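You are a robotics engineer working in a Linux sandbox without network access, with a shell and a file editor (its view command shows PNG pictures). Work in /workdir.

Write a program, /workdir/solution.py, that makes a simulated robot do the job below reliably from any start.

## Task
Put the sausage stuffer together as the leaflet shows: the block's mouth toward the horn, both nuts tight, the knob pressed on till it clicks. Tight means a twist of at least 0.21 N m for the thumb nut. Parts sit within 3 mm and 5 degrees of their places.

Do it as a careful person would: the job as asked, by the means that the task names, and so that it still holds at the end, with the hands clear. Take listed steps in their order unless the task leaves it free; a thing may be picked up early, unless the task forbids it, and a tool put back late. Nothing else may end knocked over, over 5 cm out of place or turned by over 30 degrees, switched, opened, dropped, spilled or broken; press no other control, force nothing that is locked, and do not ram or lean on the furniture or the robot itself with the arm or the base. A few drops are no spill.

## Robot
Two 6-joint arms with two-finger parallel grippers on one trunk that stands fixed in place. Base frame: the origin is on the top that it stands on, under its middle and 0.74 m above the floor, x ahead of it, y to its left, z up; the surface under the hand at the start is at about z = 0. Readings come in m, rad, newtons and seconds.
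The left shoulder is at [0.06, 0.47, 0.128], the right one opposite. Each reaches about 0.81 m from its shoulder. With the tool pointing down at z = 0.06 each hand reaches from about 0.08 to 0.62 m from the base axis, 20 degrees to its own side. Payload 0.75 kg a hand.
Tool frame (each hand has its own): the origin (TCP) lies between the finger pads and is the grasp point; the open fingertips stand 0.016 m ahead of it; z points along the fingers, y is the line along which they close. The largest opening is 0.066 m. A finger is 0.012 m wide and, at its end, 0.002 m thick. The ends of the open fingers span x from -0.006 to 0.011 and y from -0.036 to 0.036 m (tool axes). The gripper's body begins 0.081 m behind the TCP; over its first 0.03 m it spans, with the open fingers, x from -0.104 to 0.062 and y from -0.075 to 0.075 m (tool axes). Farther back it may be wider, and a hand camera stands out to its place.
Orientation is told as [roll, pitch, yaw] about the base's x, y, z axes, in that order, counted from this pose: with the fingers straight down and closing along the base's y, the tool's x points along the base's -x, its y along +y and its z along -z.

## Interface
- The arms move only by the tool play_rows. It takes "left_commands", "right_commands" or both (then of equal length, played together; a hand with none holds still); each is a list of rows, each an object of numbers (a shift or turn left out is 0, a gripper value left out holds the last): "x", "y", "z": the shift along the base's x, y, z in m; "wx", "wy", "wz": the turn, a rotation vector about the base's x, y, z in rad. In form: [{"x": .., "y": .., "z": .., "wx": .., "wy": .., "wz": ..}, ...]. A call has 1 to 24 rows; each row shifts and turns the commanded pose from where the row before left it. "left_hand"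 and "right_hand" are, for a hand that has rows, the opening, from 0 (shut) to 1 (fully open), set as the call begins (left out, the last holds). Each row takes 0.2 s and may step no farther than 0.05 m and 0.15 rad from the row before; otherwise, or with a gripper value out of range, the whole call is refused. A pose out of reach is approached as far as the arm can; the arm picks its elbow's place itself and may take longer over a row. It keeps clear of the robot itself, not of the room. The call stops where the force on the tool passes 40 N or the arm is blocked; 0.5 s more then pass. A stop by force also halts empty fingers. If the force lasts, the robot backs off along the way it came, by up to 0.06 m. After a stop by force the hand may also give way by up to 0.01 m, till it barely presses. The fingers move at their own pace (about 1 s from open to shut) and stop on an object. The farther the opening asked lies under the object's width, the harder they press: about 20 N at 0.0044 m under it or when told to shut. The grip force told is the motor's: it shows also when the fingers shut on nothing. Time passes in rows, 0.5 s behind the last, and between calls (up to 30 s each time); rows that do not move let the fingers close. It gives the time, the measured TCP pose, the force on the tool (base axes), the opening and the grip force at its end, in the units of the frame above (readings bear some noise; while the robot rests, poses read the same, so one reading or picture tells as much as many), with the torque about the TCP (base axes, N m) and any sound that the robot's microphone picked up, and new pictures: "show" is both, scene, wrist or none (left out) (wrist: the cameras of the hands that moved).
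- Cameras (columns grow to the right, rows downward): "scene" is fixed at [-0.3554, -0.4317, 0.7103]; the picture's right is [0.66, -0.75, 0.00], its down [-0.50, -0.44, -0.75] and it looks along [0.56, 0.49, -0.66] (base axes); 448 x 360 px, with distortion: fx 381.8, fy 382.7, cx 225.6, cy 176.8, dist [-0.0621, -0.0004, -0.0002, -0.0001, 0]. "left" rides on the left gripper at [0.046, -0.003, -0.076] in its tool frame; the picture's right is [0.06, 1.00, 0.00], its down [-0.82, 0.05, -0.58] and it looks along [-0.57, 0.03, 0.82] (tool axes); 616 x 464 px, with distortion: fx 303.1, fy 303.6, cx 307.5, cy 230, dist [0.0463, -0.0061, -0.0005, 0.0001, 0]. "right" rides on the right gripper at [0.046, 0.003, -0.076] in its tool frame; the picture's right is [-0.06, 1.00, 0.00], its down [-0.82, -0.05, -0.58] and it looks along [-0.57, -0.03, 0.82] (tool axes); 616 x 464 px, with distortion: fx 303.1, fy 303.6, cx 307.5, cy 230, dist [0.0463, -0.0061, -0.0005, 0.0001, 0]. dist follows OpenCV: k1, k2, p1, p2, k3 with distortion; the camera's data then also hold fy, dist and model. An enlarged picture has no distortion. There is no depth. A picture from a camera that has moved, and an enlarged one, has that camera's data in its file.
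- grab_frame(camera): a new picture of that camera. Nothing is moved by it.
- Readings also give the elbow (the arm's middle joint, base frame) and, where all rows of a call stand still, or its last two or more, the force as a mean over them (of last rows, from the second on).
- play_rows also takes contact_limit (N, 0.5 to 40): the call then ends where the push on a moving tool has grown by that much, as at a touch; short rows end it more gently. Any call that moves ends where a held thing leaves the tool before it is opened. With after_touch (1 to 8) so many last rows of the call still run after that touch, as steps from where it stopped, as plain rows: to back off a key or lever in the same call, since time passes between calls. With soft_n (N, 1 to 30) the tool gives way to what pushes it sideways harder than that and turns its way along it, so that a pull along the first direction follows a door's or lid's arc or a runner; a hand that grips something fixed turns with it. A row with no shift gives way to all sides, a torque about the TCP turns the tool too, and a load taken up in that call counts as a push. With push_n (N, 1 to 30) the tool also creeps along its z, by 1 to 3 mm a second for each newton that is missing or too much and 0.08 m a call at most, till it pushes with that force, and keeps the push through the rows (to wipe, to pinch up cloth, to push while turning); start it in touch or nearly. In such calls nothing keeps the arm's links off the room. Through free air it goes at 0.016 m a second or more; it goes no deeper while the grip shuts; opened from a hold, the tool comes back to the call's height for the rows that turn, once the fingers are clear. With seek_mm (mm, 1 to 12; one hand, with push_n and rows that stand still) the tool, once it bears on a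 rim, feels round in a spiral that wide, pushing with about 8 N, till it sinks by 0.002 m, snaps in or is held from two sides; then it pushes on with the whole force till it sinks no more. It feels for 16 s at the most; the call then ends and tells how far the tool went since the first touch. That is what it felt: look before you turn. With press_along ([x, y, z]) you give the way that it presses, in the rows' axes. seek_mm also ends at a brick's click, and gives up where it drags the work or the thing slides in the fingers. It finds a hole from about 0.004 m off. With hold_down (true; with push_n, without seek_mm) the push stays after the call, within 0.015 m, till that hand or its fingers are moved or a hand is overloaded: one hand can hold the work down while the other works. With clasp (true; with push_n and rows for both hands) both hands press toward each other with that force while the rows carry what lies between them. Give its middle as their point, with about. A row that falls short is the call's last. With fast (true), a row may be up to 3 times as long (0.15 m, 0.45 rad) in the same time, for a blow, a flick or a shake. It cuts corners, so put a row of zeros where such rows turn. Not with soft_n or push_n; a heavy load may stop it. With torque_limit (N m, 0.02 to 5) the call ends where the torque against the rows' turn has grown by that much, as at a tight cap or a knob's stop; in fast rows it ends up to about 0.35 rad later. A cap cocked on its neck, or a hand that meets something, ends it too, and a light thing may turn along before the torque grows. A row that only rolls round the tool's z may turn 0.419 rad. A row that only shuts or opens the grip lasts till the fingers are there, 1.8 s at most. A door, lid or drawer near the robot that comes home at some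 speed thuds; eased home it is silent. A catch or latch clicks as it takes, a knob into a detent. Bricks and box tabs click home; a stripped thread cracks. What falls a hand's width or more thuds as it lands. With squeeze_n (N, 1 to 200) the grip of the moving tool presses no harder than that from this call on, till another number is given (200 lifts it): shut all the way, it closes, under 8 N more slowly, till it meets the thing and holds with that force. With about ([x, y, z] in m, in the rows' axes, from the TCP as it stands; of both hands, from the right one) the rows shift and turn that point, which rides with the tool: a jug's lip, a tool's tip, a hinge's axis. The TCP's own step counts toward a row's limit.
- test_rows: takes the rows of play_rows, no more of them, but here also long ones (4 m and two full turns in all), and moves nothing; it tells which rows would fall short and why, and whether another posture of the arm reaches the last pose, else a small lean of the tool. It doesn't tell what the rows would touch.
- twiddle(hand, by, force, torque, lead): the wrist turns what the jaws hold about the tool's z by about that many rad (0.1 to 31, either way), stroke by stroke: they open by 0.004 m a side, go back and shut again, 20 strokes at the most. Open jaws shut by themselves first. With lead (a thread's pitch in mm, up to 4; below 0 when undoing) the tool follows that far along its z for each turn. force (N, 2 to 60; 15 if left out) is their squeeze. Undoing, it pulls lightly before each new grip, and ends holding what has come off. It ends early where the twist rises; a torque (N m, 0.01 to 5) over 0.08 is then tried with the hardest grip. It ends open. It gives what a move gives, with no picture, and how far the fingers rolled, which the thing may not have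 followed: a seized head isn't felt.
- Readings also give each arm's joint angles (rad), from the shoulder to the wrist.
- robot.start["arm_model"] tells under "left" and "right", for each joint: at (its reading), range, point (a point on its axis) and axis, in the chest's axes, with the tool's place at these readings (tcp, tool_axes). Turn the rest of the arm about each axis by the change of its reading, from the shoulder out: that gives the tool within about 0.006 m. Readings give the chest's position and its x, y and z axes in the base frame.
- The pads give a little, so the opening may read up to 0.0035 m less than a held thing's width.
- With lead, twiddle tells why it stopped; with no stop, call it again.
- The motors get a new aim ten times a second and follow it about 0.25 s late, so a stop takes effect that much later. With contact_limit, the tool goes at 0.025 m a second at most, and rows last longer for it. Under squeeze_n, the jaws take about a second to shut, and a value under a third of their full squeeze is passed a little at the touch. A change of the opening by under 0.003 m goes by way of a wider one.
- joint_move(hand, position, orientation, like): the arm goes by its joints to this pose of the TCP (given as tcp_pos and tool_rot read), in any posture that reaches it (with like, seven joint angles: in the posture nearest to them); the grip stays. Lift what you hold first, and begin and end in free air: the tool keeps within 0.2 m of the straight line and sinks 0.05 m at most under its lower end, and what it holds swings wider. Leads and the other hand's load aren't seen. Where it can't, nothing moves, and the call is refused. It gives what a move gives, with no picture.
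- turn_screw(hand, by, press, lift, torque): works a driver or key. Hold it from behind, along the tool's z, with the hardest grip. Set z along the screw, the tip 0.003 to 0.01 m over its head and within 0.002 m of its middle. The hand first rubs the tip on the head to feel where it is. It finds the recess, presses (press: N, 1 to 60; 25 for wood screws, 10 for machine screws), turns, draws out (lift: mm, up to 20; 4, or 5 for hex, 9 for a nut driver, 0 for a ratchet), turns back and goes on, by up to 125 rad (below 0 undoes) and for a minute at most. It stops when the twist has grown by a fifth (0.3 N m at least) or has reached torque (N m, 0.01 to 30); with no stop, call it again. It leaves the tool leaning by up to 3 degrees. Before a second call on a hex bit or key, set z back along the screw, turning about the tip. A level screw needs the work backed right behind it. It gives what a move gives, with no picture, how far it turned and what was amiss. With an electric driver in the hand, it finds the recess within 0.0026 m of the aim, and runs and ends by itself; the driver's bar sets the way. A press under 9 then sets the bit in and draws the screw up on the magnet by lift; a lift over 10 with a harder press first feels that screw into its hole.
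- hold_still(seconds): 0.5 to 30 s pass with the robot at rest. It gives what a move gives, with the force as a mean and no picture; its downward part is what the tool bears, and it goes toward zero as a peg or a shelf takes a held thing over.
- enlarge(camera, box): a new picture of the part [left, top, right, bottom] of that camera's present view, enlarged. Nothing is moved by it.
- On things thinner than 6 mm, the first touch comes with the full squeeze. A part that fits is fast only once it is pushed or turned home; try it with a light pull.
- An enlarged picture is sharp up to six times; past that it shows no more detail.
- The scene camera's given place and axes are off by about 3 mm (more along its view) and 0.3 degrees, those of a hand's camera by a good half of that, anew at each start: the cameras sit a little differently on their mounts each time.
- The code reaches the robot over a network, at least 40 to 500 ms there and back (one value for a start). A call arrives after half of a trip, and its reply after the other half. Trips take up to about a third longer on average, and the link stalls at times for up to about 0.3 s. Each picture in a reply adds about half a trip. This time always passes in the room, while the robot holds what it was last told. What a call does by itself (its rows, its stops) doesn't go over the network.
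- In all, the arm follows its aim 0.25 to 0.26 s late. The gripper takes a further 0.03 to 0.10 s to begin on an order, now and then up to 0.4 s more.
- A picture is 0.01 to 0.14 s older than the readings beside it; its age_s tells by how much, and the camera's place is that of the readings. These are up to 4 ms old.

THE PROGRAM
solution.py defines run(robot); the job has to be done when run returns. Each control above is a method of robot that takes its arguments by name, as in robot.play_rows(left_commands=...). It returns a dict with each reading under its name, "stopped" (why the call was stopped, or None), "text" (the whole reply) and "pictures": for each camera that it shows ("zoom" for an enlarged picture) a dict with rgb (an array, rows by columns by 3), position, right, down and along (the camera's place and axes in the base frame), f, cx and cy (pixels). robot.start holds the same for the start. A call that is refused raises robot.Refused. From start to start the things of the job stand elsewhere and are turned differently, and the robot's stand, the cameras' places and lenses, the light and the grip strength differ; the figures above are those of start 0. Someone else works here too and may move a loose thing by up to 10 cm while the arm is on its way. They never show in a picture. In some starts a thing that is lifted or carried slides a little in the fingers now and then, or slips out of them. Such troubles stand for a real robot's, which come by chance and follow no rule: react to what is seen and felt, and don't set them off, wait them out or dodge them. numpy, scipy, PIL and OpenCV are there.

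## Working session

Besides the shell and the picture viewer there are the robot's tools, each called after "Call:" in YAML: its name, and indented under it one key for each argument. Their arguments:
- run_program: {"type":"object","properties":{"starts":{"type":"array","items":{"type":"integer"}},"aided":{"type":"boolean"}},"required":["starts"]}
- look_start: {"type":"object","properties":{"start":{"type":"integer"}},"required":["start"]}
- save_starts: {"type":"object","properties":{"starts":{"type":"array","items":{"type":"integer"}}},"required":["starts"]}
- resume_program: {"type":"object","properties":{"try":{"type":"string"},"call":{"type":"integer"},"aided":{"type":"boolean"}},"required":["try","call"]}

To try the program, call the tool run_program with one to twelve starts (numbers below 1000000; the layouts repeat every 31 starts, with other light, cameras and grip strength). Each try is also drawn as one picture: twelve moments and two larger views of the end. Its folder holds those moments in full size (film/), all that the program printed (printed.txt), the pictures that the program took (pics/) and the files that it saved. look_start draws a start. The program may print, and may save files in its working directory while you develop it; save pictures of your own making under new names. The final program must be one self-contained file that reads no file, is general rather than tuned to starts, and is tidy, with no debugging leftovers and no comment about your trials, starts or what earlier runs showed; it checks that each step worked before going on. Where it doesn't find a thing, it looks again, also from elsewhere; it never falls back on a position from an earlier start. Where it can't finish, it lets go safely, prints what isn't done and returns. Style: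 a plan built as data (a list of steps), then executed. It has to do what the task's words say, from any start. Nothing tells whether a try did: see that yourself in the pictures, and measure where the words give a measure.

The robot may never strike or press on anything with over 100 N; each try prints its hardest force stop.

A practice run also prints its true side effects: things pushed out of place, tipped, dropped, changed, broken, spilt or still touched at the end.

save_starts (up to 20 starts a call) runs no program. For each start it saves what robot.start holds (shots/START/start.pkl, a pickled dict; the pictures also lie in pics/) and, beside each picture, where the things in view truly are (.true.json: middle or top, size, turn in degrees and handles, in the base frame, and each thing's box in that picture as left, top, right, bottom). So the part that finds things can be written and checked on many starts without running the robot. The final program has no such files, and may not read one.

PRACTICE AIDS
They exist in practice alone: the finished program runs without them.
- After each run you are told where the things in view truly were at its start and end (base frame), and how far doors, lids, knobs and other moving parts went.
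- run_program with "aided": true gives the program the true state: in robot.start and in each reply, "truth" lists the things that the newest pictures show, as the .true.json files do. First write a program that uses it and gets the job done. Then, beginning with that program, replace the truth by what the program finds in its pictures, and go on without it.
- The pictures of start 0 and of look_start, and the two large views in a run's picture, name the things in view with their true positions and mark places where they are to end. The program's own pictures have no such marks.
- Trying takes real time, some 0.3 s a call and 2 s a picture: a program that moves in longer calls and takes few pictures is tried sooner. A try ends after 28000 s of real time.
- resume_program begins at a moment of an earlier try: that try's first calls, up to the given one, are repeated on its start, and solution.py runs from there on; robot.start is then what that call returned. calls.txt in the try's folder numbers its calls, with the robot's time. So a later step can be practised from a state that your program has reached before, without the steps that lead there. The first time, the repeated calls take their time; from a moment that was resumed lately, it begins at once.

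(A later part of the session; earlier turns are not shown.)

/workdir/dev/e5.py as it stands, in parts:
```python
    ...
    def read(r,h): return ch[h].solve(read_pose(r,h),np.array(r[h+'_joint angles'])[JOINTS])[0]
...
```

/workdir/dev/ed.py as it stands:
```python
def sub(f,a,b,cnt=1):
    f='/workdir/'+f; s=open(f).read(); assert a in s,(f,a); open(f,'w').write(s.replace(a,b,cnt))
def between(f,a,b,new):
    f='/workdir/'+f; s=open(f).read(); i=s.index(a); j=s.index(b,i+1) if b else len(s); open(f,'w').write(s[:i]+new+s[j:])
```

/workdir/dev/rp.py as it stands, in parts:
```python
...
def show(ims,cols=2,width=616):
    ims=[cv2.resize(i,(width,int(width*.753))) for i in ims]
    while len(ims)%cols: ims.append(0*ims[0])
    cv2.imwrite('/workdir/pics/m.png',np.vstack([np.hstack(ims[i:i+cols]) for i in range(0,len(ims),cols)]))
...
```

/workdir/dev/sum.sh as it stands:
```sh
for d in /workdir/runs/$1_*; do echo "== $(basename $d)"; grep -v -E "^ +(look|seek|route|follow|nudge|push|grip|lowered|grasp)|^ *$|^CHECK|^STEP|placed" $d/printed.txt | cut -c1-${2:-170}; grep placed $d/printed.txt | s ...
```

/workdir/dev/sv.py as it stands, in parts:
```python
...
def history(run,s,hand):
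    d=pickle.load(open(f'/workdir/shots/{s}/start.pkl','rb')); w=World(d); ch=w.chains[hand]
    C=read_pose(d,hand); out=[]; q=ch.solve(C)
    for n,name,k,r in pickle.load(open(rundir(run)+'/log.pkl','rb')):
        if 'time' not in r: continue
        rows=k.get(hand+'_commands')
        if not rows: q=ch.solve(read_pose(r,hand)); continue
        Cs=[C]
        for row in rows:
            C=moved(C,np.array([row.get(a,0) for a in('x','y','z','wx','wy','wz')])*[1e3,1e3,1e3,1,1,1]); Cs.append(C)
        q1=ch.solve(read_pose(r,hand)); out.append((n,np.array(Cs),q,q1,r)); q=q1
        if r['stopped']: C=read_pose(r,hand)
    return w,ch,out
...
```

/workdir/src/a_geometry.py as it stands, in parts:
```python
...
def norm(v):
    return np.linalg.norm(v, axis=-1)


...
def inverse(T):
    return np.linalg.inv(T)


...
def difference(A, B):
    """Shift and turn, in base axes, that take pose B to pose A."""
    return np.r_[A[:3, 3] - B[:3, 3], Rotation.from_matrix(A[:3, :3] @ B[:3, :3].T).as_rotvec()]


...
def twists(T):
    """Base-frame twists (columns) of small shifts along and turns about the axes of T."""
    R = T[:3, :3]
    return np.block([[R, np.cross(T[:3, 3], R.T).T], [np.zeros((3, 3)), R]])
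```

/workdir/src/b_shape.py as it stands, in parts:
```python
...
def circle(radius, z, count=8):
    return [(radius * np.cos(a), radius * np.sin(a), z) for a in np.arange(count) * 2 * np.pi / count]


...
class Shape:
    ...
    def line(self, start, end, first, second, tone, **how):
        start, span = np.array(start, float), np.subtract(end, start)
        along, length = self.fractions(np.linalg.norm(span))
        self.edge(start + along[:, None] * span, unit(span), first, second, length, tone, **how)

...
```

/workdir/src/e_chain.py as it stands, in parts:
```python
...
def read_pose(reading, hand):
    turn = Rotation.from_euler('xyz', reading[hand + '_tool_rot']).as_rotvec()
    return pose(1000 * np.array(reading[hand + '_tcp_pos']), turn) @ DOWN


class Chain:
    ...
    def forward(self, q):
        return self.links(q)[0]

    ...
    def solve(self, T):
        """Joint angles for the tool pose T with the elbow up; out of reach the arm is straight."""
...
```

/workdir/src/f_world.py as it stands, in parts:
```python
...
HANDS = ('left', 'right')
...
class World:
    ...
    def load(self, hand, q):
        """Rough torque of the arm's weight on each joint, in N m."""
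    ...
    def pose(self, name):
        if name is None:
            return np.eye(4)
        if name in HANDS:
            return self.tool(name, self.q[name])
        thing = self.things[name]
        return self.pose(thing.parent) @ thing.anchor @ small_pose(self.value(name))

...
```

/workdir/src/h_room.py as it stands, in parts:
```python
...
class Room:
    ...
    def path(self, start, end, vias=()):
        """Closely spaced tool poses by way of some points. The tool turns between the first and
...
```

Call:
run_program:
  starts: [0,2,3,4,5,9]
  aided: true

```text
start 0: the program ran to its end; ended at 333 s after 248 calls; force stops 0; side effects: stuffer sleeve0 is still touched; picture: runs/012_start0/film.png
truly, at the start (base frame, m): stuffer base middle [0.195, 0.035, 0.1], turned -104.0 degrees; outlet block middle [0.075, 0.215, 0.031], turned 0.0 degrees; stuffing horn middle [0.071, -0.249, 0.027], turned 7.0 degrees; stuffer barrel middle [0.202, 0.325, 0.06], turned -90.0 degrees; plunger middle [0.202, 0.215, 0.098], turned -90.0 degrees; barrel lid middle [0.08, 0.325, 0.023], turned -90.0 degrees; spacer sleeve middle [0.238, -0.158, 0.04], turned -83.0 degrees; spacer sleeve middle [0.246, -0.223, 0.04], turned -83.0 degrees; cross bar middle [0.127, -0.248, 0.024], turned -83.0 degrees; guide bush middle [0.255, -0.292, 0.021], turned -83.0 degrees; thumb nut middle [0.178, -0.166, 0.019], turned 97.0 degrees; thumb nut middle [0.187, -0.23, 0.019], turned 97.0 degrees; palm knob middle [0.192, -0.3, 0.031], turned 97.0 degrees; sausage stuffer leaflet middle [0.414, 0.072, 0.133], turned -91.0 degrees; fittings board middle [0.163, -0.243, 0.014], turned -83.0 degrees; barrel board middle [0.14, 0.27, 0.005], turned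 -90.0 degrees
truly, at the end (base frame, m): stuffer base middle [0.195, 0.035, 0.1], turned -104.0 degrees; outlet block middle [0.212, 0.03, 0.037], turned -103.0 degrees; stuffing horn middle [0.148, 0.047, 0.035], turned -104.0 degrees; stuffer barrel middle [0.212, 0.03, 0.1], turned -101.0 degrees; plunger middle [0.211, 0.03, 0.146], turned -104.0 degrees; barrel lid middle [0.211, 0.031, 0.157], turned -74.0 degrees; spacer sleeve middle [0.228, 0.093, 0.203], turned -112.0 degrees; spacer sleeve middle [0.198, -0.032, 0.14], turned -58.0 degrees; cross bar middle [0.127, -0.248, 0.024], turned -83.0 degrees; guide bush middle [0.255, -0.292, 0.021], turned -83.0 degrees; thumb nut middle [0.178, -0.166, 0.019], turned 97.0 degrees; thumb nut middle [0.187, -0.231, 0.019], turned 97.0 degrees; palm knob middle [0.192, -0.3, 0.031], turned 97.0 degrees; sausage stuffer leaflet middle [0.414, 0.072, 0.133], turned -91.0 degrees; barrel board middle [0.14, 0.27, 0.005], turned -90.0 degrees; fittings board middle [0.163, -0.244, 0.014], turned -83.0 degrees

start 2: the program ran to its end; ended at 0 s after 1 calls; force stops 0; side effects: none; picture: runs/012_start2/film.png
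truly, at the start (base frame, m): stuffer base middle [0.139, -0.002, 0.1], turned -85.0 degrees; outlet block middle [0.075, 0.215, 0.031], turned 0.0 degrees; stuffing horn middle [0.06, -0.219, 0.027], turned -2.0 degrees; stuffer barrel middle [0.202, 0.325, 0.06], turned -90.0 degrees; plunger middle [0.202, 0.215, 0.098], turned -90.0 degrees; barrel lid middle [0.08, 0.325, 0.023], turned -90.0 degrees; spacer sleeve middle [0.24, -0.158, 0.04], turned -92.0 degrees; spacer sleeve middle [0.237, -0.223, 0.04], turned -92.0 degrees; cross bar middle [0.115, -0.228, 0.024], turned -92.0 degrees; guide bush middle [0.234, -0.293, 0.021], turned -92.0 degrees; thumb nut middle [0.18, -0.156, 0.019], turned 88.0 degrees; thumb nut middle [0.177, -0.22, 0.019], turned 88.0 degrees; palm knob middle [0.171, -0.29, 0.031], turned 88.0 degrees; sausage stuffer leaflet middle [0.408, 0.006, 0.133], turned -94.0 degrees; fittings board middle [0.151, -0.229, 0.014], turned -92.0 degrees; barrel board middle [0.14, 0.27, 0.005], turned -90.0 degrees
truly, at the end (base frame, m): stuffer base middle [0.139, -0.002, 0.1], turned -85.0 degrees; outlet block middle [0.075, 0.215, 0.031], turned 0.0 degrees; stuffing horn middle [0.06, -0.219, 0.027], turned -2.0 degrees; stuffer barrel middle [0.202, 0.325, 0.06], turned -90.0 degrees; plunger middle [0.202, 0.215, 0.098], turned -90.0 degrees; barrel lid middle [0.08, 0.325, 0.023], turned -90.0 degrees; spacer sleeve middle [0.24, -0.158, 0.04], turned -92.0 degrees; spacer sleeve middle [0.237, -0.223, 0.04], turned -92.0 degrees; cross bar middle [0.115, -0.228, 0.024], turned -92.0 degrees; guide bush middle [0.234, -0.293, 0.021], turned -92.0 degrees; thumb nut middle [0.18, -0.156, 0.019], turned 88.0 degrees; thumb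 nut middle [0.177, -0.22, 0.019], turned 88.0 degrees; palm knob middle [0.171, -0.29, 0.031], turned 88.0 degrees; sausage stuffer leaflet middle [0.408, 0.006, 0.133], turned -94.0 degrees; fittings board middle [0.151, -0.229, 0.014], turned -92.0 degrees; barrel board middle [0.14, 0.27, 0.005], turned -90.0 degrees

start 3: the program ran to its end; ended at 569 s after 344 calls; force stops 0; side effects: stuffer nut1 is still touched; picture: runs/012_start3/film.png
truly, at the start (base frame, m): stuffer base middle [0.199, 0.034, 0.1], turned -102.0 degrees; outlet block middle [0.075, 0.215, 0.031], turned 0.0 degrees; stuffing horn middle [0.061, -0.196, 0.027], turned -11.0 degrees; stuffer barrel middle [0.202, 0.325, 0.06], turned -90.0 degrees; plunger middle [0.202, 0.215, 0.098], turned -90.0 degrees; barrel lid middle [0.08, 0.325, 0.023], turned -90.0 degrees; spacer sleeve middle [0.248, -0.162, 0.04], turned -101.0 degrees; spacer sleeve middle [0.236, -0.226, 0.04], turned -101.0 degrees; cross bar middle [0.115, -0.213, 0.024], turned -101.0 degrees; guide bush middle [0.223, -0.295, 0.021], turned -101.0 degrees; thumb nut middle [0.189, -0.151, 0.019], turned 79.0 degrees; thumb nut middle [0.177, -0.215, 0.019], turned 79.0 degrees; palm knob middle [0.161, -0.283, 0.031], turned 79.0 degrees; sausage stuffer leaflet middle [0.423, -0.036, 0.133], turned -88.0 degrees; blue dish cloth middle [0.331, -0.522, 0.019], its own corners [[0.221, -0.568, 0.006], [0.315, -0.485, 0.001], [0.454, -0.451, 0.001], [0.329, -0.576, 0.001]], 34% lying open; fittings board middle [0.15, -0.22, 0.014], turned -101.0 degrees
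truly, at the end (base frame, m): stuffer base middle [0.199, 0.034, 0.1], turned -102.0 degrees; outlet block middle [0.217, 0.03, 0.037], turned -102.0 degrees; stuffing horn middle [0.152, 0.044, 0.035], turned -102.0 degrees; stuffer barrel middle [0.216, 0.029, 0.1], turned -96.0 degrees; plunger middle [0.216, 0.03, 0.146], turned -102.0 degrees; barrel lid middle [0.216, 0.03, 0.157], turned -72.0 degrees; spacer sleeve middle [0.23, 0.092, 0.14], turned -73.0 degrees; spacer sleeve middle [0.203, -0.032, 0.14], turned -83.0 degrees; cross bar middle [0.216, 0.031, 0.177], turned -102.0 degrees; guide bush middle [0.216, 0.031, 0.184], turned -57.0 degrees; thumb nut middle [0.189, -0.151, 0.019], turned 79.0 degrees; thumb nut middle [0.203, -0.033, 0.199], turned 97.0 degrees; palm knob middle [0.16, -0.283, 0.031], turned 79.0 degrees; sausage stuffer leaflet middle [0.423, -0.036, 0.133], turned -88.0 degrees; fittings board middle [0.15, -0.22, 0.014], turned -101.0 degrees; barrel board middle [0.14, 0.27, 0.005], turned -90.0 degrees

start 4: the program ran to its end; ended at 487 s after 292 calls; force stops 0; side effects: stuffer yoke is still touched; picture: runs/012_start4/film.png
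truly, at the start (base frame, m): stuffer base middle [0.171, 0.001, 0.1], turned -88.0 degrees; outlet block middle [0.075, 0.215, 0.031], turned 0.0 degrees; stuffing horn middle [0.071, -0.233, 0.027], turned 2.0 degrees; stuffer barrel middle [0.202, 0.325, 0.06], turned -90.0 degrees; plunger middle [0.202, 0.215, 0.098], turned -90.0 degrees; barrel lid middle [0.08, 0.325, 0.023], turned -90.0 degrees; spacer sleeve middle [0.245, -0.157, 0.04], turned -88.0 degrees; spacer sleeve middle [0.248, -0.222, 0.04], turned -88.0 degrees; cross bar middle [0.127, -0.237, 0.024], turned -88.0 degrees; guide bush middle [0.251, -0.292, 0.021], turned -88.0 degrees; thumb nut middle [0.185, -0.159, 0.019], turned 92.0 degrees; thumb nut middle [0.188, -0.224, 0.019], turned 92.0 degrees; palm knob middle [0.188, -0.294, 0.031], turned 92.0 degrees; sausage stuffer leaflet middle [0.42, -0.006, 0.133], turned -85.0 degrees; blue dish cloth middle [0.331, -0.522, 0.019], its own corners [[0.221, -0.568, 0.006], [0.315, -0.485, 0.001], [0.454, -0.451, 0.001], [0.329, -0.577, 0.001]], 34% lying open; fittings board middle [0.163, -0.235, 0.014], turned -88.0 degrees
truly, at the end (base frame, m): stuffer base middle [0.171, 0.001, 0.1], turned -88.0 degrees; outlet block middle [0.19, 0.002, 0.037], turned -88.0 degrees; stuffing horn middle [0.124, -0.001, 0.035], turned -88.0 degrees; stuffer barrel middle [0.19, 0.002, 0.1], turned -117.0 degrees; plunger middle [0.189, 0.003, 0.146], turned -103.0 degrees; barrel lid middle [0.19, 0.003, 0.157], turned 138.0 degrees; spacer sleeve middle [0.186, 0.066, 0.14], turned 95.0 degrees; spacer sleeve middle [0.192, -0.062, 0.14], turned -59.0 degrees; cross bar middle [0.19, 0.003, 0.189], turned -87.0 degrees; guide bush middle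 [0.251, -0.292, 0.021], turned -88.0 degrees; thumb nut middle [0.185, -0.159, 0.019], turned 92.0 degrees; thumb nut middle [0.188, -0.224, 0.019], turned 92.0 degrees; palm knob middle [0.188, -0.294, 0.031], turned 92.0 degrees; sausage stuffer leaflet middle [0.42, -0.006, 0.133], turned -85.0 degrees; barrel board middle [0.14, 0.27, 0.005], turned -90.0 degrees; fittings board middle [0.163, -0.235, 0.014], turned -88.0 degrees

start 5: the program ran to its end; ended at 485 s after 358 calls; force stops 0; side effects: stuffer nut1 is still touched; picture: runs/012_start5/film.png
truly, at the start (base frame, m): stuffer base middle [0.165, 0.033, 0.1], turned -92.0 degrees; outlet block middle [0.075, 0.215, 0.031], turned 0.0 degrees; stuffing horn middle [0.065, -0.246, 0.027], turned 5.0 degrees; stuffer barrel middle [0.202, 0.325, 0.06], turned -90.0 degrees; plunger middle [0.202, 0.215, 0.098], turned -90.0 degrees; barrel lid middle [0.08, 0.325, 0.023], turned -90.0 degrees; spacer sleeve middle [0.236, -0.163, 0.04], turned -85.0 degrees; spacer sleeve middle [0.241, -0.228, 0.04], turned -85.0 degrees; cross bar middle [0.121, -0.248, 0.024], turned -85.0 degrees; guide bush middle [0.247, -0.298, 0.021], turned -85.0 degrees; thumb nut middle [0.176, -0.168, 0.019], turned 95.0 degrees; thumb nut middle [0.181, -0.233, 0.019], turned 95.0 degrees; palm knob middle [0.184, -0.303, 0.031], turned 95.0 degrees; sausage stuffer leaflet middle [0.422, 0.014, 0.133], turned -85.0 degrees; blue dish cloth middle [0.331, -0.522, 0.019], its own corners [[0.221, -0.568, 0.006], [0.315, -0.485, 0.001], [0.454, -0.451, 0.001], [0.329, -0.577, 0.001]], 34% lying open; fittings board middle [0.157, -0.245, 0.014], turned -85.0 degrees
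truly, at the end (base frame, m): stuffer base middle [0.165, 0.033, 0.1], turned -92.0 degrees; outlet block middle [0.184, 0.032, 0.037], turned -92.0 degrees; stuffing horn middle [0.118, 0.035, 0.035], turned -92.0 degrees; stuffer barrel middle [0.184, 0.032, 0.1], turned -105.0 degrees; plunger middle [0.185, 0.033, 0.146], turned -107.0 degrees; barrel lid middle [0.185, 0.033, 0.157], turned -91.0 degrees; spacer sleeve middle [0.186, 0.096, 0.14], turned -153.0 degrees; spacer sleeve middle [0.182, -0.031, 0.14], turned -64.0 degrees; cross bar middle [0.184, 0.033, 0.177], turned -92.0 degrees; guide bush middle [0.185, 0.034, 0.184], turned -47.0 degrees; thumb nut middle [0.176, -0.169, 0.019], turned 95.0 degrees; thumb nut middle [0.181, -0.032, 0.199], turned 108.0 degrees; palm knob middle [0.183, -0.304, 0.031], turned 95.0 degrees; sausage stuffer leaflet middle [0.422, 0.014, 0.133], turned -85.0 degrees; barrel board middle [0.14, 0.27, 0.005], turned -90.0 degrees; fittings board middle [0.157, -0.245, 0.014], turned -85.0 degrees

start 9: the program ran to its end; ended at 161 s after 115 calls; force stops 0; side effects: stuffer block is still touched; picture: runs/012_start9/film.png
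truly, at the start (base frame, m): stuffer base middle [0.174, 0.025, 0.1], turned -112.0 degrees; outlet block middle [0.075, 0.215, 0.031], turned 0.0 degrees; stuffing horn middle [0.062, -0.231, 0.027], turned 2.0 degrees; stuffer barrel middle [0.202, 0.325, 0.06], turned -90.0 degrees; plunger middle [0.202, 0.215, 0.098], turned -90.0 degrees; barrel lid middle [0.08, 0.325, 0.023], turned -90.0 degrees; spacer sleeve middle [0.237, -0.156, 0.04], turned -88.0 degrees; spacer sleeve middle [0.239, -0.221, 0.04], turned -88.0 degrees; cross bar middle [0.119, -0.235, 0.024], turned -88.0 degrees; guide bush middle [0.242, -0.291, 0.021], turned -88.0 degrees; thumb nut middle [0.177, -0.158, 0.019], turned 92.0 degrees; thumb nut middle [0.179, -0.223, 0.019], turned 92.0 degrees; palm knob middle [0.179, -0.293, 0.031], turned 92.0 degrees; sausage stuffer leaflet middle [0.408, -0.058, 0.133], turned -91.0 degrees; blue dish cloth middle [0.331, -0.522, 0.019], its own corners [[0.221, -0.568, 0.006], [0.315, -0.485, 0.001], [0.454, -0.451, 0.001], [0.329, -0.577, 0.001]], 34% lying open; fittings board middle [0.155, -0.234, 0.014], turned -88.0 degrees
truly, at the end (base frame, m): stuffer base middle [0.174, 0.025, 0.1], turned -112.0 degrees; outlet block middle [0.191, 0.017, 0.043], turned -112.0 degrees; stuffing horn middle [0.062, -0.231, 0.027], turned 2.0 degrees; stuffer barrel middle [0.202, 0.325, 0.06], turned -90.0 degrees; plunger middle [0.202, 0.215, 0.098], turned -90.0 degrees; barrel lid middle [0.08, 0.325, 0.023], turned -90.0 degrees; spacer sleeve middle [0.237, -0.156, 0.04], turned -88.0 degrees; spacer sleeve middle [0.239, -0.221, 0.04], turned -88.0 degrees; cross bar middle [0.119, -0.235, 0.024], turned -88.0 degrees; guide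 bush middle [0.242, -0.291, 0.021], turned -88.0 degrees; thumb nut middle [0.177, -0.158, 0.019], turned 92.0 degrees; thumb nut middle [0.179, -0.223, 0.019], turned 92.0 degrees; palm knob middle [0.179, -0.293, 0.031], turned 92.0 degrees; sausage stuffer leaflet middle [0.408, -0.058, 0.133], turned -91.0 degrees; barrel board middle [0.14, 0.27, 0.005], turned -90.0 degrees; fittings board middle [0.155, -0.234, 0.014], turned -88.0 degrees
```

```bash
cd /workdir; bash dev/sum.sh 012
```

```text
== 012_start0
the sleeve 2 sticks 53 mm above its seat
FAILED 248 Trouble('held')
END t 332.8 cpu 79
 block [0.1 -0.1 15.6]  horn [-0.6 -24.3 34.6]  barrel [0.3 -0.8 49.5]  plunger [0.9 -1.6 58.1]  lid [0.3 -1.9 143.3]  sleeve 1 [64.1 -0.1 109.0] 
== 012_start2
FAILED 1 Refused('it found no way there; nothing moved')
^^^^^^^^^^^^^^^^^^^^^^^^^^^^^^^^^^^^^^
              orientation=Rotation.from_matrix((T @ DOWN)[:3, :3]).as_euler('xyz').tolist())
              ^^^^^^^^^^^^^^^^^^^^^^^^^^^^^^^^^^^^^^^^^^^^^^^^^^^^^^^^^^^^^^^^^^^^^^^^^^^^^^
  File "solution.py", line 1394, in call
    self.reply = getattr(self.robot, control)(**arguments)
                 ~~~~~~~~~~~~~~~~~~~~~~~~~~~~^^^^^^^^^^^^^
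  File "solution.py", line 1900, in f
    s.n += 1; r = getattr(s.r, name)(**k); LOG.append((s.n, name, k, {a: b for a, b in r.items() if a not in ('pictures', 'truth')})); s.t = r.get('time', s.t); s.truth =
                  ~~~~~~~~~~~~~~~~~~^^^^^
           ~~~~~~~~~~~~^^
Refused: it found no way there; nothing moved
END t 0 cpu 1

== 012_start3
the nut 1 sticks 8 mm above its seat
FAILED 344 Trouble('held')
END t 569.1 cpu 97
 block [0.3 0.1 15.6]  horn [-0.3 -24.1 34.7]  barrel [0.3 -0.0 49.4]  plunger [1.4 -0.7 57.6]  lid [0.9 -0.6 143.6]  sleeve 1 [63.8 -0.6 109.2]  sleeve 2 [-63.6 0.1 109.1]  bar [-1.0 -1.1 169.9]  bush [-1.5 -0.8 171.5] 
== 012_start4
    identify False sleeve 2 [0.0 0.0 1.0 189.7 -220.6 10.0]
    identify False sleeve 2 [0.0 0.0 1.0 179.8 -167.2 10.0]
    identify False sleeve 2 [0.0 0.0 1.0 332.1 -441.1 10.0]
    identify False nut 2 [0.0 0.0 1.0 184.9 -164.8 10.0]
    identify False nut 2 [0.0 0.0 1.0 303.2 -471.3 10.0]
    identify False nut 2 [0.0 0.0 1.0 312.0 -487.5 10.0]
the bar sticks 13 mm above its seat
FAILED 292 Trouble('held')
END t 486.5 cpu 91
 block [-0.2 0.5 15.5]  horn [-0.6 -22.9 34.1]  barrel [-0.7 -0.2 49.6]  plunger [-1.3 -0.5 58.1]  lid [-1.2 0.5 143.1]  sleeve 1 [64.0 -0.1 108.7]  sleeve 2 [-64.1 -0.4 108.8] 
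== 012_start5
    identify False sleeve 2 [0.0 0.0 1.0 188.3 -225.0 10.0]
    identify False sleeve 2 [0.0 0.0 1.0 164.7 -425.3 10.0]
    identify False sleeve 2 [0.0 0.0 1.0 175.4 -168.6 10.0]
the nut 1 sticks 9 mm above its seat
FAILED 358 Trouble('held')
END t 485.2 cpu 99
 block [0.3 0.5 15.5]  horn [-0.7 -23.5 34.2]  barrel [-0.1 0.6 49.7]  plunger [-0.1 1.0 57.6]  lid [0.1 1.5 143.0]  sleeve 1 [63.6 0.5 108.8]  sleeve 2 [-63.9 0.2 108.8]  bar [-0.6 0.4 169.6]  bush [-1.2 1.8 171.3] 
== 012_start9
    identify False horn [0.0 0.0 1.0 3.8 -394.8 27.0]
    identify False horn [0.0 0.0 1.0 -98.3 -411.5 27.0]
the block does not go in
FAILED 115 Trouble('held')
END t 161.0 cpu 42
```

```bash
cd /workdir; grep -v "^ *$" runs/012_start0/printed.txt | tail -32 | cut -c1-170; echo;  grep -v "^ *$" runs/012_start4/printed.txt | tail -36 | cut -c1-170
```

```text
      follow 225 err [1.4 0.6 -0.4 -0.2 -0.2 0.2] w 38.0
    seek sleeve 2 0.86 [0.1 -0.1 -0.1 -0.0 0.0 -0.0]
    look 226 r base 97/45
      nudge 227 z 63.5 err [-1.3 -0.0 -0.7] F [6.8 6.5 -3.0] w 38.0
      nudge 228 z 63.3 err [-0.5 -0.3 -0.9] F [-0.4 0.1 -4.8] w 38.0
      grip 229 0 16.9 20.2
      follow 230 err [-0.2 -0.4 -2.7 -0.2 0.2 -0.0] w 16.9
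    grasp tilt 50 [9.3 -2.5 54.1] slide 10
    seek sleeve 2 0.85 [-0.7 0.1 0.9 0.7 0.2 -0.0]
    look 231 r base 91/82 block 34/28 sleeve 2 79/58[0.2 -0.2 -0.1 -0.6 0.4 -0.0]
    route right 49 gap 13.6 to [230.9 86.7 262.6] cpu 0.4
      follow 232 err [-0.2 0.9 2.2 -0.0 -0.2 0.1] w 16.9
    seek sleeve 2 0.9 [0.2 -0.1 -1.1 -0.2 -0.7 0.0]
    look 235 rls base 71/66,59/84,96/71 barrel 90/25,37/8,- plunger -,91/98,84/74 lid -,81/127,81/51 sleeve 2 81/58,86/103,90/79
      nudge 236 z 242.5 err [0.4 2.5 -11.9] F [13.3 24.0 6.0] w 16.9
      nudge 237 z 247.5 err [-0.2 0.2 -6.9] F [9.6 18.9 -0.4] w 16.9
      nudge 238 z 255.5 err [-0.7 -0.5 1.1] F [-0.3 2.3 -5.2] w 16.9
      nudge 239 z 258.5 err [0.5 -0.8 4.0] F [8.6 12.7 2.7] w 16.9
      nudge 240 z 257.0 err [1.0 -0.4 2.6] F [2.9 2.7 2.2] w 16.9
      push  241 z 247.5 err [-0.2 0.0 -0.5] F [14.1 23.6 6.5] w 16.9
      push  242 z 247.3 err [-0.7 -0.2 1.9] F [14.1 23.9 6.9] w 16.9
    lowered, left 1.9
      push  243 z 237.9 err [-0.3 0.0 -0.4] F [13.6 22.6 5.1] w 16.9
      push  244 z 230.7 err [-0.5 -0.5 1.8] F [9.5 16.1 1.6] w 16.9
      push  245 z 227.0 err [-0.4 -0.2 5.3] F [6.5 7.9 4.2] w 16.9
      push  246 z 225.7 err [0.1 -0.0 7.7] F [0.0 -0.7 1.9] w 16.9
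      push  247 z 225.6 err [0.1 -0.0 8.8] F [1.5 1.4 3.2] w 16.9
    lowered, left 53.0
the sleeve 2 sticks 53 mm above its seat
      grip 248 0 16.9 19.9
FAILED 248 Trouble('held')
END t 332.8 cpu 79

    seek bar 0.99 [0.3 -0.3 -0.0 -0.0 0.0 0.0]
    look 268 r base 82/127 block 19/9 barrel 67/37 horn 52/50
      follow 269 err [0.8 0.7 -0.1 -0.1 0.1 0.2] w 52.1
    seek bar 0.97 [0.0 0.1 -0.1 -0.0 -0.0 -0.1]
    look 270 r base 79/107 block 4/3 horn 89/30
      nudge 271 z 34.6 err [-0.3 0.3 -0.4] F [4.1 8.5 -2.8] w 52.1
      grip 272 0 33.6 24.2
      follow 273 err [0.2 -1.2 -0.7 0.0 -0.1 -0.3] w 33.6
    grasp tilt -5 [2.1 0.0 17.2] slide 0
    seek bar 0.98 [-0.3 -0.8 0.0 -0.1 0.2 -0.1]
    look 274 r base 74/93 block 11/6 barrel 83/18 horn 57/55 bar 99/186
    route right 46 gap 14.1 to [190.1 4.8 262.6] cpu 0.3
      follow 275 err [-1.8 -1.9 0.2 0.3 -0.0 0.2] w 33.6
    seek bar 0.94 [-0.1 -0.2 0.3 -0.1 -0.3 0.1]
    look 278 rls base 88/19,94/38,70/37 barrel -,-,76/0 plunger -,98/83,94/47 lid -,-,69/103 horn 44/30,-,- sleeve 1 -,47/34,93/50 bar 94/186,95/206,92/158
      nudge 279 z 250.8 err [0.1 0.5 -2.7] F [0.4 2.8 3.5] w 33.6
      nudge 280 z 256.5 err [0.2 -0.5 3.0] F [-1.4 -1.9 -6.2] w 33.6
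      nudge 281 z 252.9 err [0.4 0.4 -0.6] F [0.6 -2.2 -0.6] w 33.6
      push  282 z 240.7 err [0.5 1.3 -3.8] F [7.3 20.3 7.0] w 33.6
    lowered, left -3.7
      push  283 z 227.3 err [1.4 0.8 -4.4] F [6.6 20.2 5.2] w 33.6
      push  284 z 216.2 err [1.7 1.5 -3.0] F [7.7 19.1 5.0] w 33.6
    lowered, left -3.0
      nudge 285 z 216.1 err [1.3 1.4 -2.1] F [3.1 8.3 -0.8] w 33.6
      nudge 286 z 215.1 err [0.4 0.1 -3.1] F [6.7 19.4 4.3] w 33.6
      nudge 287 z 219.1 err [0.1 0.6 0.9] F [1.7 4.0 -5.2] w 33.6
      push  288 z 209.7 err [-0.2 -0.6 -0.3] F [6.2 18.6 3.5] w 33.6
    lowered, left 0.5
      push  289 z 202.5 err [0.0 0.4 1.8] F [5.8 17.3 3.1] w 33.6
      push  290 z 199.8 err [-0.1 0.4 6.3] F [5.6 15.9 7.4] w 33.6
      push  291 z 199.7 err [-0.2 0.3 8.9] F [-1.5 -6.8 8.5] w 33.6
    lowered, left 16.7
the bar sticks 13 mm above its seat
      grip 292 0 33.6 24.3
FAILED 292 Trouble('held')
END t 486.5 cpu 91
```

```bash
cd /workdir; python3 - <<'EOF'
import sys; sys.path.insert(0,'dev')
from ed import *
sub('dev/sv.py',"        if not rows:","        if name=='joint_move' and k['hand']==hand: C=read_pose({hand+'_tcp_pos':k['position'],hand+'_tool_rot':k['orientation']},hand)\n        if not rows:")
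EOF
cat > /tmp/a.py <<'EOF'
import sys; sys.path.insert(0,'/workdir/dev')
from sv import *
np.set_printoptions(formatter={'float':lambda v:'%5.1f'%v})
for run,s,rng in (('012_start0',0,range(232,248)),('012_start4',4,range(275,291))):
  w,ch,H=history(run,s,'right')
  for n,Cs,q0,q1,r in H:
    if n in rng:
        a=ch.solve(Cs[-1]); J=ch.twists(q1); F=np.array(r['right_contact_force']); M=np.array(r['right_torque'])*1000+np.cross(ch.forward(q1)[:3,3],F)
        print(n,'dq',np.clip(1000*(q1-q0),-99,99),'lag',1000*(a-q1),'cart',difference(ch.forward(q1),Cs[-1])[:3],'tau',(J.T@np.r_[F,M]/1000)[:3],r['time'])
  print(q1,w.load('right',q1))
EOF
python3 /tmp/a.py
```

```text
232 dq [ 99.0  99.0 -99.0  99.0   7.1  99.0] lag [  0.7 -25.2  17.6   5.3 -15.8 -10.7] cart [  1.8   0.8 -10.2] tau [  1.5   0.4   1.8] 318.8
236 dq [ -2.8 -18.1  99.0  11.0 -55.0 -52.2] lag [ -5.8 -47.1  13.3  12.4  -4.5 -12.2] cart [  1.5   5.6 -24.3] tau [ -3.1  -0.1  -3.8] 321.6
237 dq [ -3.0 -10.8   6.1   7.3   4.1 -15.6] lag [ -4.7 -46.9  -5.2   7.7   3.7   5.2] cart [  2.0   6.1 -29.1] tau [ -2.3   2.5  -1.7] 322.4
238 dq [  0.2   0.1 -27.3  -1.0  13.9  23.7] lag [ -1.4 -50.2   3.8   2.0  -7.9  -0.8] cart [  2.5   5.1 -27.7] tau [  0.4   3.0   1.4] 323.1
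239 dq [ -1.6 -10.6  10.1  -1.4 -10.8  -7.0] lag [ -0.1 -42.8   7.0   1.7 -10.8  -2.4] cart [  2.4   3.7 -22.7] tau [ -2.4   0.7  -1.6] 324.1
240 dq [  0.2   0.8   2.7  -2.3  -3.3  -3.7] lag [  3.7 -22.4   5.3   3.8  -4.4   1.2] cart [  3.8   1.3 -11.7] tau [ -1.1  -0.7  -0.9] 324.9
241 dq [  1.4  -4.5  41.2   4.4 -17.8 -17.7] lag [  3.4 -41.7   0.9   5.5  -3.8   0.0] cart [  5.1   3.3 -24.2] tau [ -3.7  -0.3  -4.1] 325.8
242 dq [  1.2  -6.2  10.8  -2.8  -6.5 -11.5] lag [  0.6 -37.8  -0.0   2.8  -3.1   2.5] cart [  2.9   3.5 -21.9] tau [ -3.5  -0.4  -4.3] 326.9
243 dq [  0.5  -7.3  42.9  -2.0 -23.3 -18.3] lag [ -1.3 -38.7  -4.4   9.9  -0.0  -1.9] cart [  2.8   3.5 -24.8] tau [ -3.5   0.1  -3.9] 327.9
244 dq [ -1.8 -13.2  51.6   9.9 -28.0 -42.3] lag [ -0.5 -29.9 -17.9   7.4   7.4  10.8] cart [  2.5   2.4 -23.7] tau [ -2.3   1.1  -2.3] 329.0
245 dq [ -0.1   2.8   7.5   1.5  -4.0  -8.5] lag [  2.6 -15.5  -9.3   2.7   1.9  11.3] cart [  2.4   0.3 -12.3] tau [ -2.1  -1.2  -2.2] 330.0
246 dq [ -0.3  -2.0   8.0  -0.1  -7.2  -3.3] lag [  3.0 -14.9  -2.6   4.0   0.4   4.5] cart [  2.9   0.4  -9.9] tau [ -0.2  -1.2  -0.6] 331.0
247 dq [ -0.1   1.7  -2.5   0.3   2.2   2.3] lag [  3.5 -17.0   4.9   4.1  -4.9  -1.4] cart [  3.1   0.3  -8.8] tau [ -0.4  -1.4  -1.1] 332.0
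[  1.0   0.7   0.8   0.9   1.4   1.8] [  0.0   8.5   3.8  -0.5   0.1   0.0]
275 dq [ 47.0  99.0 -99.0 -17.6  99.0  71.6] lag [ -4.8   7.0 -45.8  -0.2  18.2  -1.3] cart [ -3.0  -1.2 -10.0] tau [  0.7   2.5   4.8] 466.4
279 dq [ -4.0   7.0  30.0   1.3 -26.9  -2.6] lag [ -6.3   0.1 -21.6   8.5   8.2  -1.5] cart [ -1.7  -0.4  -6.6] tau [  0.2  -1.1  -1.1] 470.6
280 dq [ -2.9  -2.4 -15.1   5.6  11.9  -0.1] lag [ -4.9 -19.1 -30.6   6.7   8.6   0.6] cart [ -0.7   1.5 -18.5] tau [  0.4   2.8   2.2] 471.7
281 dq [ -0.3   1.8   9.3   1.0  -8.7   0.6] lag [  0.6  -5.4 -17.0   1.8   6.3   0.1] cart [  0.6  -0.1  -7.7] tau [ -0.6  -0.0   0.3] 472.8
282 dq [  0.4  -0.4  42.0  -0.2 -31.0  -1.3] lag [  1.1 -33.8  -9.3  -1.0   0.4  -2.1] cart [  1.3   3.0 -19.1] tau [ -0.8  -0.6  -4.6] 474.1
283 dq [ -3.7 -22.2  81.8   0.1 -63.8  -8.7] lag [ -1.1 -28.6 -20.3  -1.0  10.5   3.0] cart [  0.1   2.6 -19.9] tau [ -0.4  -0.1  -4.4] 475.4
284 dq [  0.7  -3.2  42.5  -1.7 -38.3   4.1] lag [  3.5 -34.1  -6.5   0.1   1.3   0.8] cart [  2.5   2.2 -18.5] tau [ -1.1  -0.3  -4.5] 476.7
285 dq [  0.4  -2.3   4.1   0.7  -3.2  -4.0] lag [  3.1 -32.4  -6.3   3.0   0.8   1.1] cart [  2.8   1.8 -17.7] tau [ -0.4   1.2  -1.1] 477.9
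286 dq [  0.3  -8.9  17.8   1.3 -10.7   0.9] lag [  4.1 -31.1 -16.6   0.1   8.1   4.7] cart [  2.6   1.6 -20.1] tau [ -0.6   0.1  -4.4] 479.0
287 dq [  1.6  -1.0 -11.5  -1.5   6.5   2.6] lag [  3.6 -31.5 -27.9  -0.4  11.0   3.3] cart [  2.1   1.0 -23.7] tau [ -0.3   2.9   0.9] 480.1
288 dq [ -0.1  -5.9  40.3   0.0 -29.4  -0.4] lag [  0.3 -30.3 -15.4   1.6   5.2  -1.0] cart [  0.9   1.3 -19.4] tau [ -0.5   0.2  -4.1] 481.4
289 dq [  0.1   0.2  23.9   0.4 -25.8  -3.5] lag [  0.8 -33.2  -4.5   1.1  -2.8   0.2] cart [  1.1   1.4 -17.5] tau [ -0.5   0.2  -3.9] 482.7
290 dq [  0.8  -9.8  25.1  -1.3 -26.4   0.4] lag [ -0.0 -26.8   4.0   1.5  -7.2   1.0] cart [  0.7   1.3 -11.9] tau [ -0.5  -1.9  -4.9] 484.1
[  1.2   0.4   1.1   0.1   1.5  -0.3] [  0.0   7.2   3.8  -0.1   0.1   0.0]
```

```bash
cd /workdir; cat > /tmp/a.py <<'EOF'
import sys; sys.path.insert(0,'/workdir/dev')
from sv import *
import re
np.set_printoptions(formatter={'float':lambda v:'%5.1f'%v})
ims=[]
for s in (0,3,4,5):
  txt=open(f'/workdir/runs/012_start{s}/printed.txt').read()
  free={int(n) for n in re.findall(r'(?:follow|nudge) (\d+)',txt)}
  for h in HANDS:
    w,ch,H=history(f'012_start{s}',s,h); rows=[]
    for n,Cs,q0,q1,r in H:
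        if n not in free: continue
        A=ch.solve(Cs); d=q1-q0 if len(A)<5 else A[-1]-A[-3]
        rows.append((1000*(A[-1]-q1),np.sign(d)*(abs(d)>.003),w.load(h,q1),np.full(6,len(A)>=5)))
    L,S,G,long=np.transpose(rows,(1,0,2)); line=f'{s} {h[0]} '
    for j in range(6):
        m=S[:,j]!=0; M=np.c_[G[:,j],S[:,j],S[:,j]*abs(G[:,j])*(j==1)][m]; c=np.linalg.lstsq(M,L[m,j],rcond=None)[0]
        line+='|%s sd %.1f '%(' '.join('%.1f'%v for v in c[(j in(0,5)):3 if j==1 else 2]),(L[m,j]-M@c).std())
        if j in(1,2) and s in (0,4):
            im=np.full((300,400,3),255,np.uint8); cv2.line(im,(0,100),(400,100),(0,0,0))
            for l,sg,g,lo in zip(L[:,j],S[:,j],G[:,1],long[:,0]): cv2.circle(im,(int(g*42),int(100-l*3)),3,{1:(0,0,255),-1:(255,0,0),0:(160,160,160)}[int(sg)],1 if lo else -1)
            ims.append(im)
    print(line)
show(ims,4,360)
EOF
python3 /tmp/a.py
```

```text
0 l |2.5 sd 5.2 |-2.7 1.0 1.8 sd 5.0 |-3.2 7.8 sd 5.3 |-19.7 0.9 sd 2.7 |2.1 4.4 sd 4.8 |1.6 sd 6.1 
0 r |2.9 sd 2.5 |-3.2 5.2 1.2 sd 4.0 |-1.7 5.3 sd 8.5 |-16.2 2.6 sd 2.5 |-2.1 3.3 sd 5.4 |2.2 sd 4.7 
3 l |2.2 sd 3.2 |-2.2 6.9 0.5 sd 5.8 |-3.9 7.2 sd 6.3 |-13.1 1.2 sd 1.3 |3.5 3.4 sd 5.0 |0.6 sd 3.9 
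3 r |2.1 sd 2.0 |-2.2 5.8 1.0 sd 4.2 |-3.2 6.2 sd 5.9 |-8.7 2.7 sd 3.0 |-11.5 1.8 sd 4.6 |3.0 sd 3.4 
4 l |3.0 sd 2.9 |-2.3 4.3 1.3 sd 4.6 |-3.4 6.9 sd 6.3 |-5.1 3.1 sd 2.8 |-5.9 4.4 sd 4.3 |3.3 sd 4.1 
4 r |2.0 sd 2.0 |-2.2 6.2 0.7 sd 6.7 |-3.7 6.7 sd 9.1 |-8.9 1.2 sd 2.2 |18.9 2.7 sd 5.1 |1.4 sd 3.3 
5 l |2.1 sd 3.9 |-2.8 3.3 1.0 sd 5.2 |-2.6 7.0 sd 3.2 |-9.8 0.7 sd 6.2 |-7.3 3.6 sd 3.1 |1.0 sd 8.2 
5 r |1.8 sd 1.8 |-2.4 3.2 1.5 sd 3.4 |-3.1 8.7 sd 5.1 |-6.8 1.9 sd 3.2 |-3.9 2.8 sd 4.0 |2.5 sd 4.0 
```

View /workdir/pics/m.png

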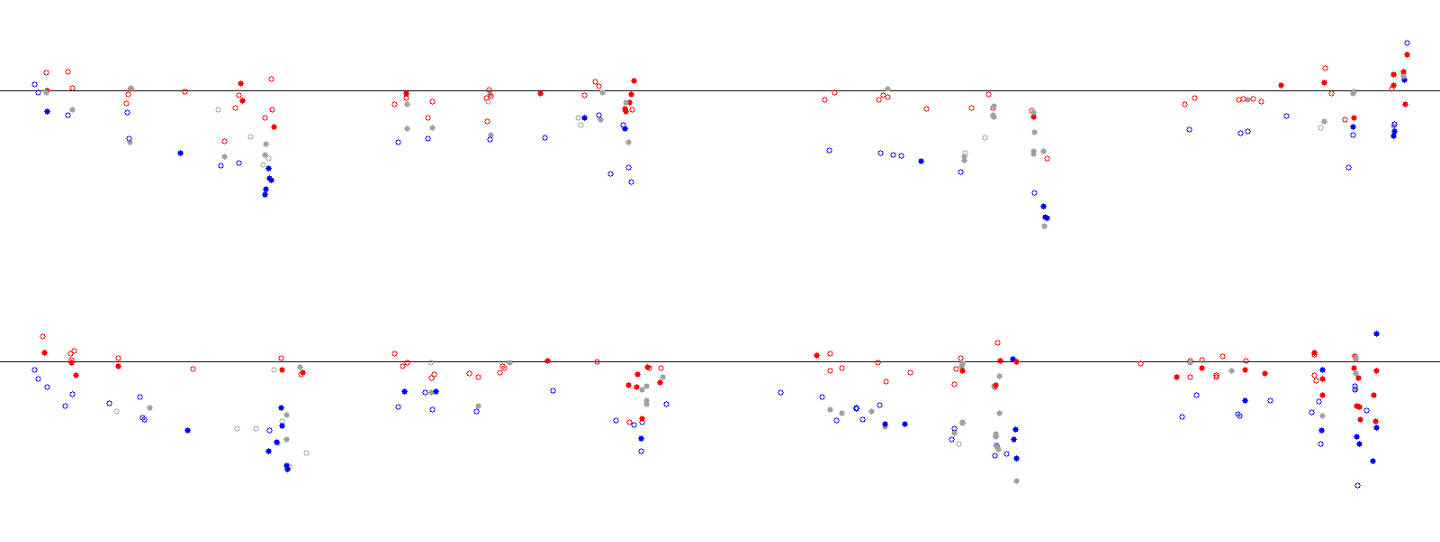

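```bash
cd /workdir; cat > /tmp/a.py <<'EOF'
import sys; sys.path.insert(0,'/workdir/dev')
from sv import *
import re
from scipy.optimize import least_squares
np.set_printoptions(formatter={'float':lambda v:'%5.2f'%v})
D=[]
for s in (0,3,4,5,9):
  txt=open(f'/workdir/runs/012_start{s}/printed.txt').read()
  free={int(n) for n in re.findall(r'(?:follow|nudge) (\d+)',txt)}|{int(n) for n,z in re.findall(r'push  (\d+) z \S+ err \[\S+ \S+ (\S+)\]',txt) if float(z)<1.5}
  for h in HANDS:
    w,ch,H=history(f'012_start{s}',s,h); rows=[]
    for n,Cs,q0,q1,r in H:
        A=ch.solve(Cs)[-6:]; J=inverse(twists(pose(ch.forward(q1)[:3,3])))@ch.twists(q1)
        rows.append((A,w.load(h,A),q0 if len(Cs)<7 else A[0],q1,J,n in free,r['time'],len(Cs),norm(q1-q0)))
    D.append(rows)
def sim(p,mode=0):
    f0,f1,sag=p[:18].reshape(3,6)/1000; gain,tau,dist=p[18:]; out=[]; short=[]
    for rows in D:
        b=np.zeros(6); t0=0
        for A,G,q0,q1,J,free,t,n,travel in rows:
            b=b*np.exp(-(t-t0)*tau-travel*dist); t0=t; q=q0
            for a,g in zip(A[1:],G[1:]): f=f0+f1*abs(g); c=a+sag*g+b; q=np.clip(q,c-f,c+f)
            if free: out.append(J@(q1-q)*[1,1,.5,100,100,30]); short.append(n<5); b=b+gain*(q1-q)
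    if mode: out=np.array(out)/[1,1,.5,.1,.1,.03]; short=np.array(short); print('short',out[short].std(0),'long',out[~short].std(0))
    return np.r_[np.ravel(out),(p-p0)*.1]
p0=np.r_[2.3,4.5,3,1.8,3,2, 0,1.15,1.1,0,0,0, 0,2.5,3.1,10,3,0, .5,.1,.5]
for g in (0,.3,.5,.8): p=p0.copy(); p[18]=g; sim(p,1)
r=least_squares(sim,p0,loss='soft_l1',max_nfev=25); print(r.x[:18].reshape(3,6),r.x[18:]); sim(r.x,1)
EOF
python3 /tmp/a.py
```

```text
short [ 0.72  0.70  1.76  4.29  2.58  2.63] long [ 0.79  0.81  0.98  3.55  2.47  2.71]
short [ 0.58  0.56  1.38  3.43  2.32  2.53] long [ 0.77  0.78  1.01  3.52  2.37  2.77]
short [ 0.55  0.53  1.31  3.31  2.32  2.54] long [ 0.76  0.77  1.03  3.54  2.35  2.83]
short [ 0.55  0.53  1.32  3.36  2.39  2.62] long [ 0.77  0.77  1.07  3.60  2.36  2.94]
[[ 2.50  3.65  6.09  2.09  2.53  1.59]
 [-0.00  1.40  0.15 -1.07  1.41  0.24]
 [-0.00  2.67  2.51 11.88  7.06  0.24]] [ 0.55  0.09  0.61]
short [ 0.54  0.50  1.29  3.21  2.27  2.57] long [ 0.75  0.74  1.01  3.29  2.21  2.88]
```

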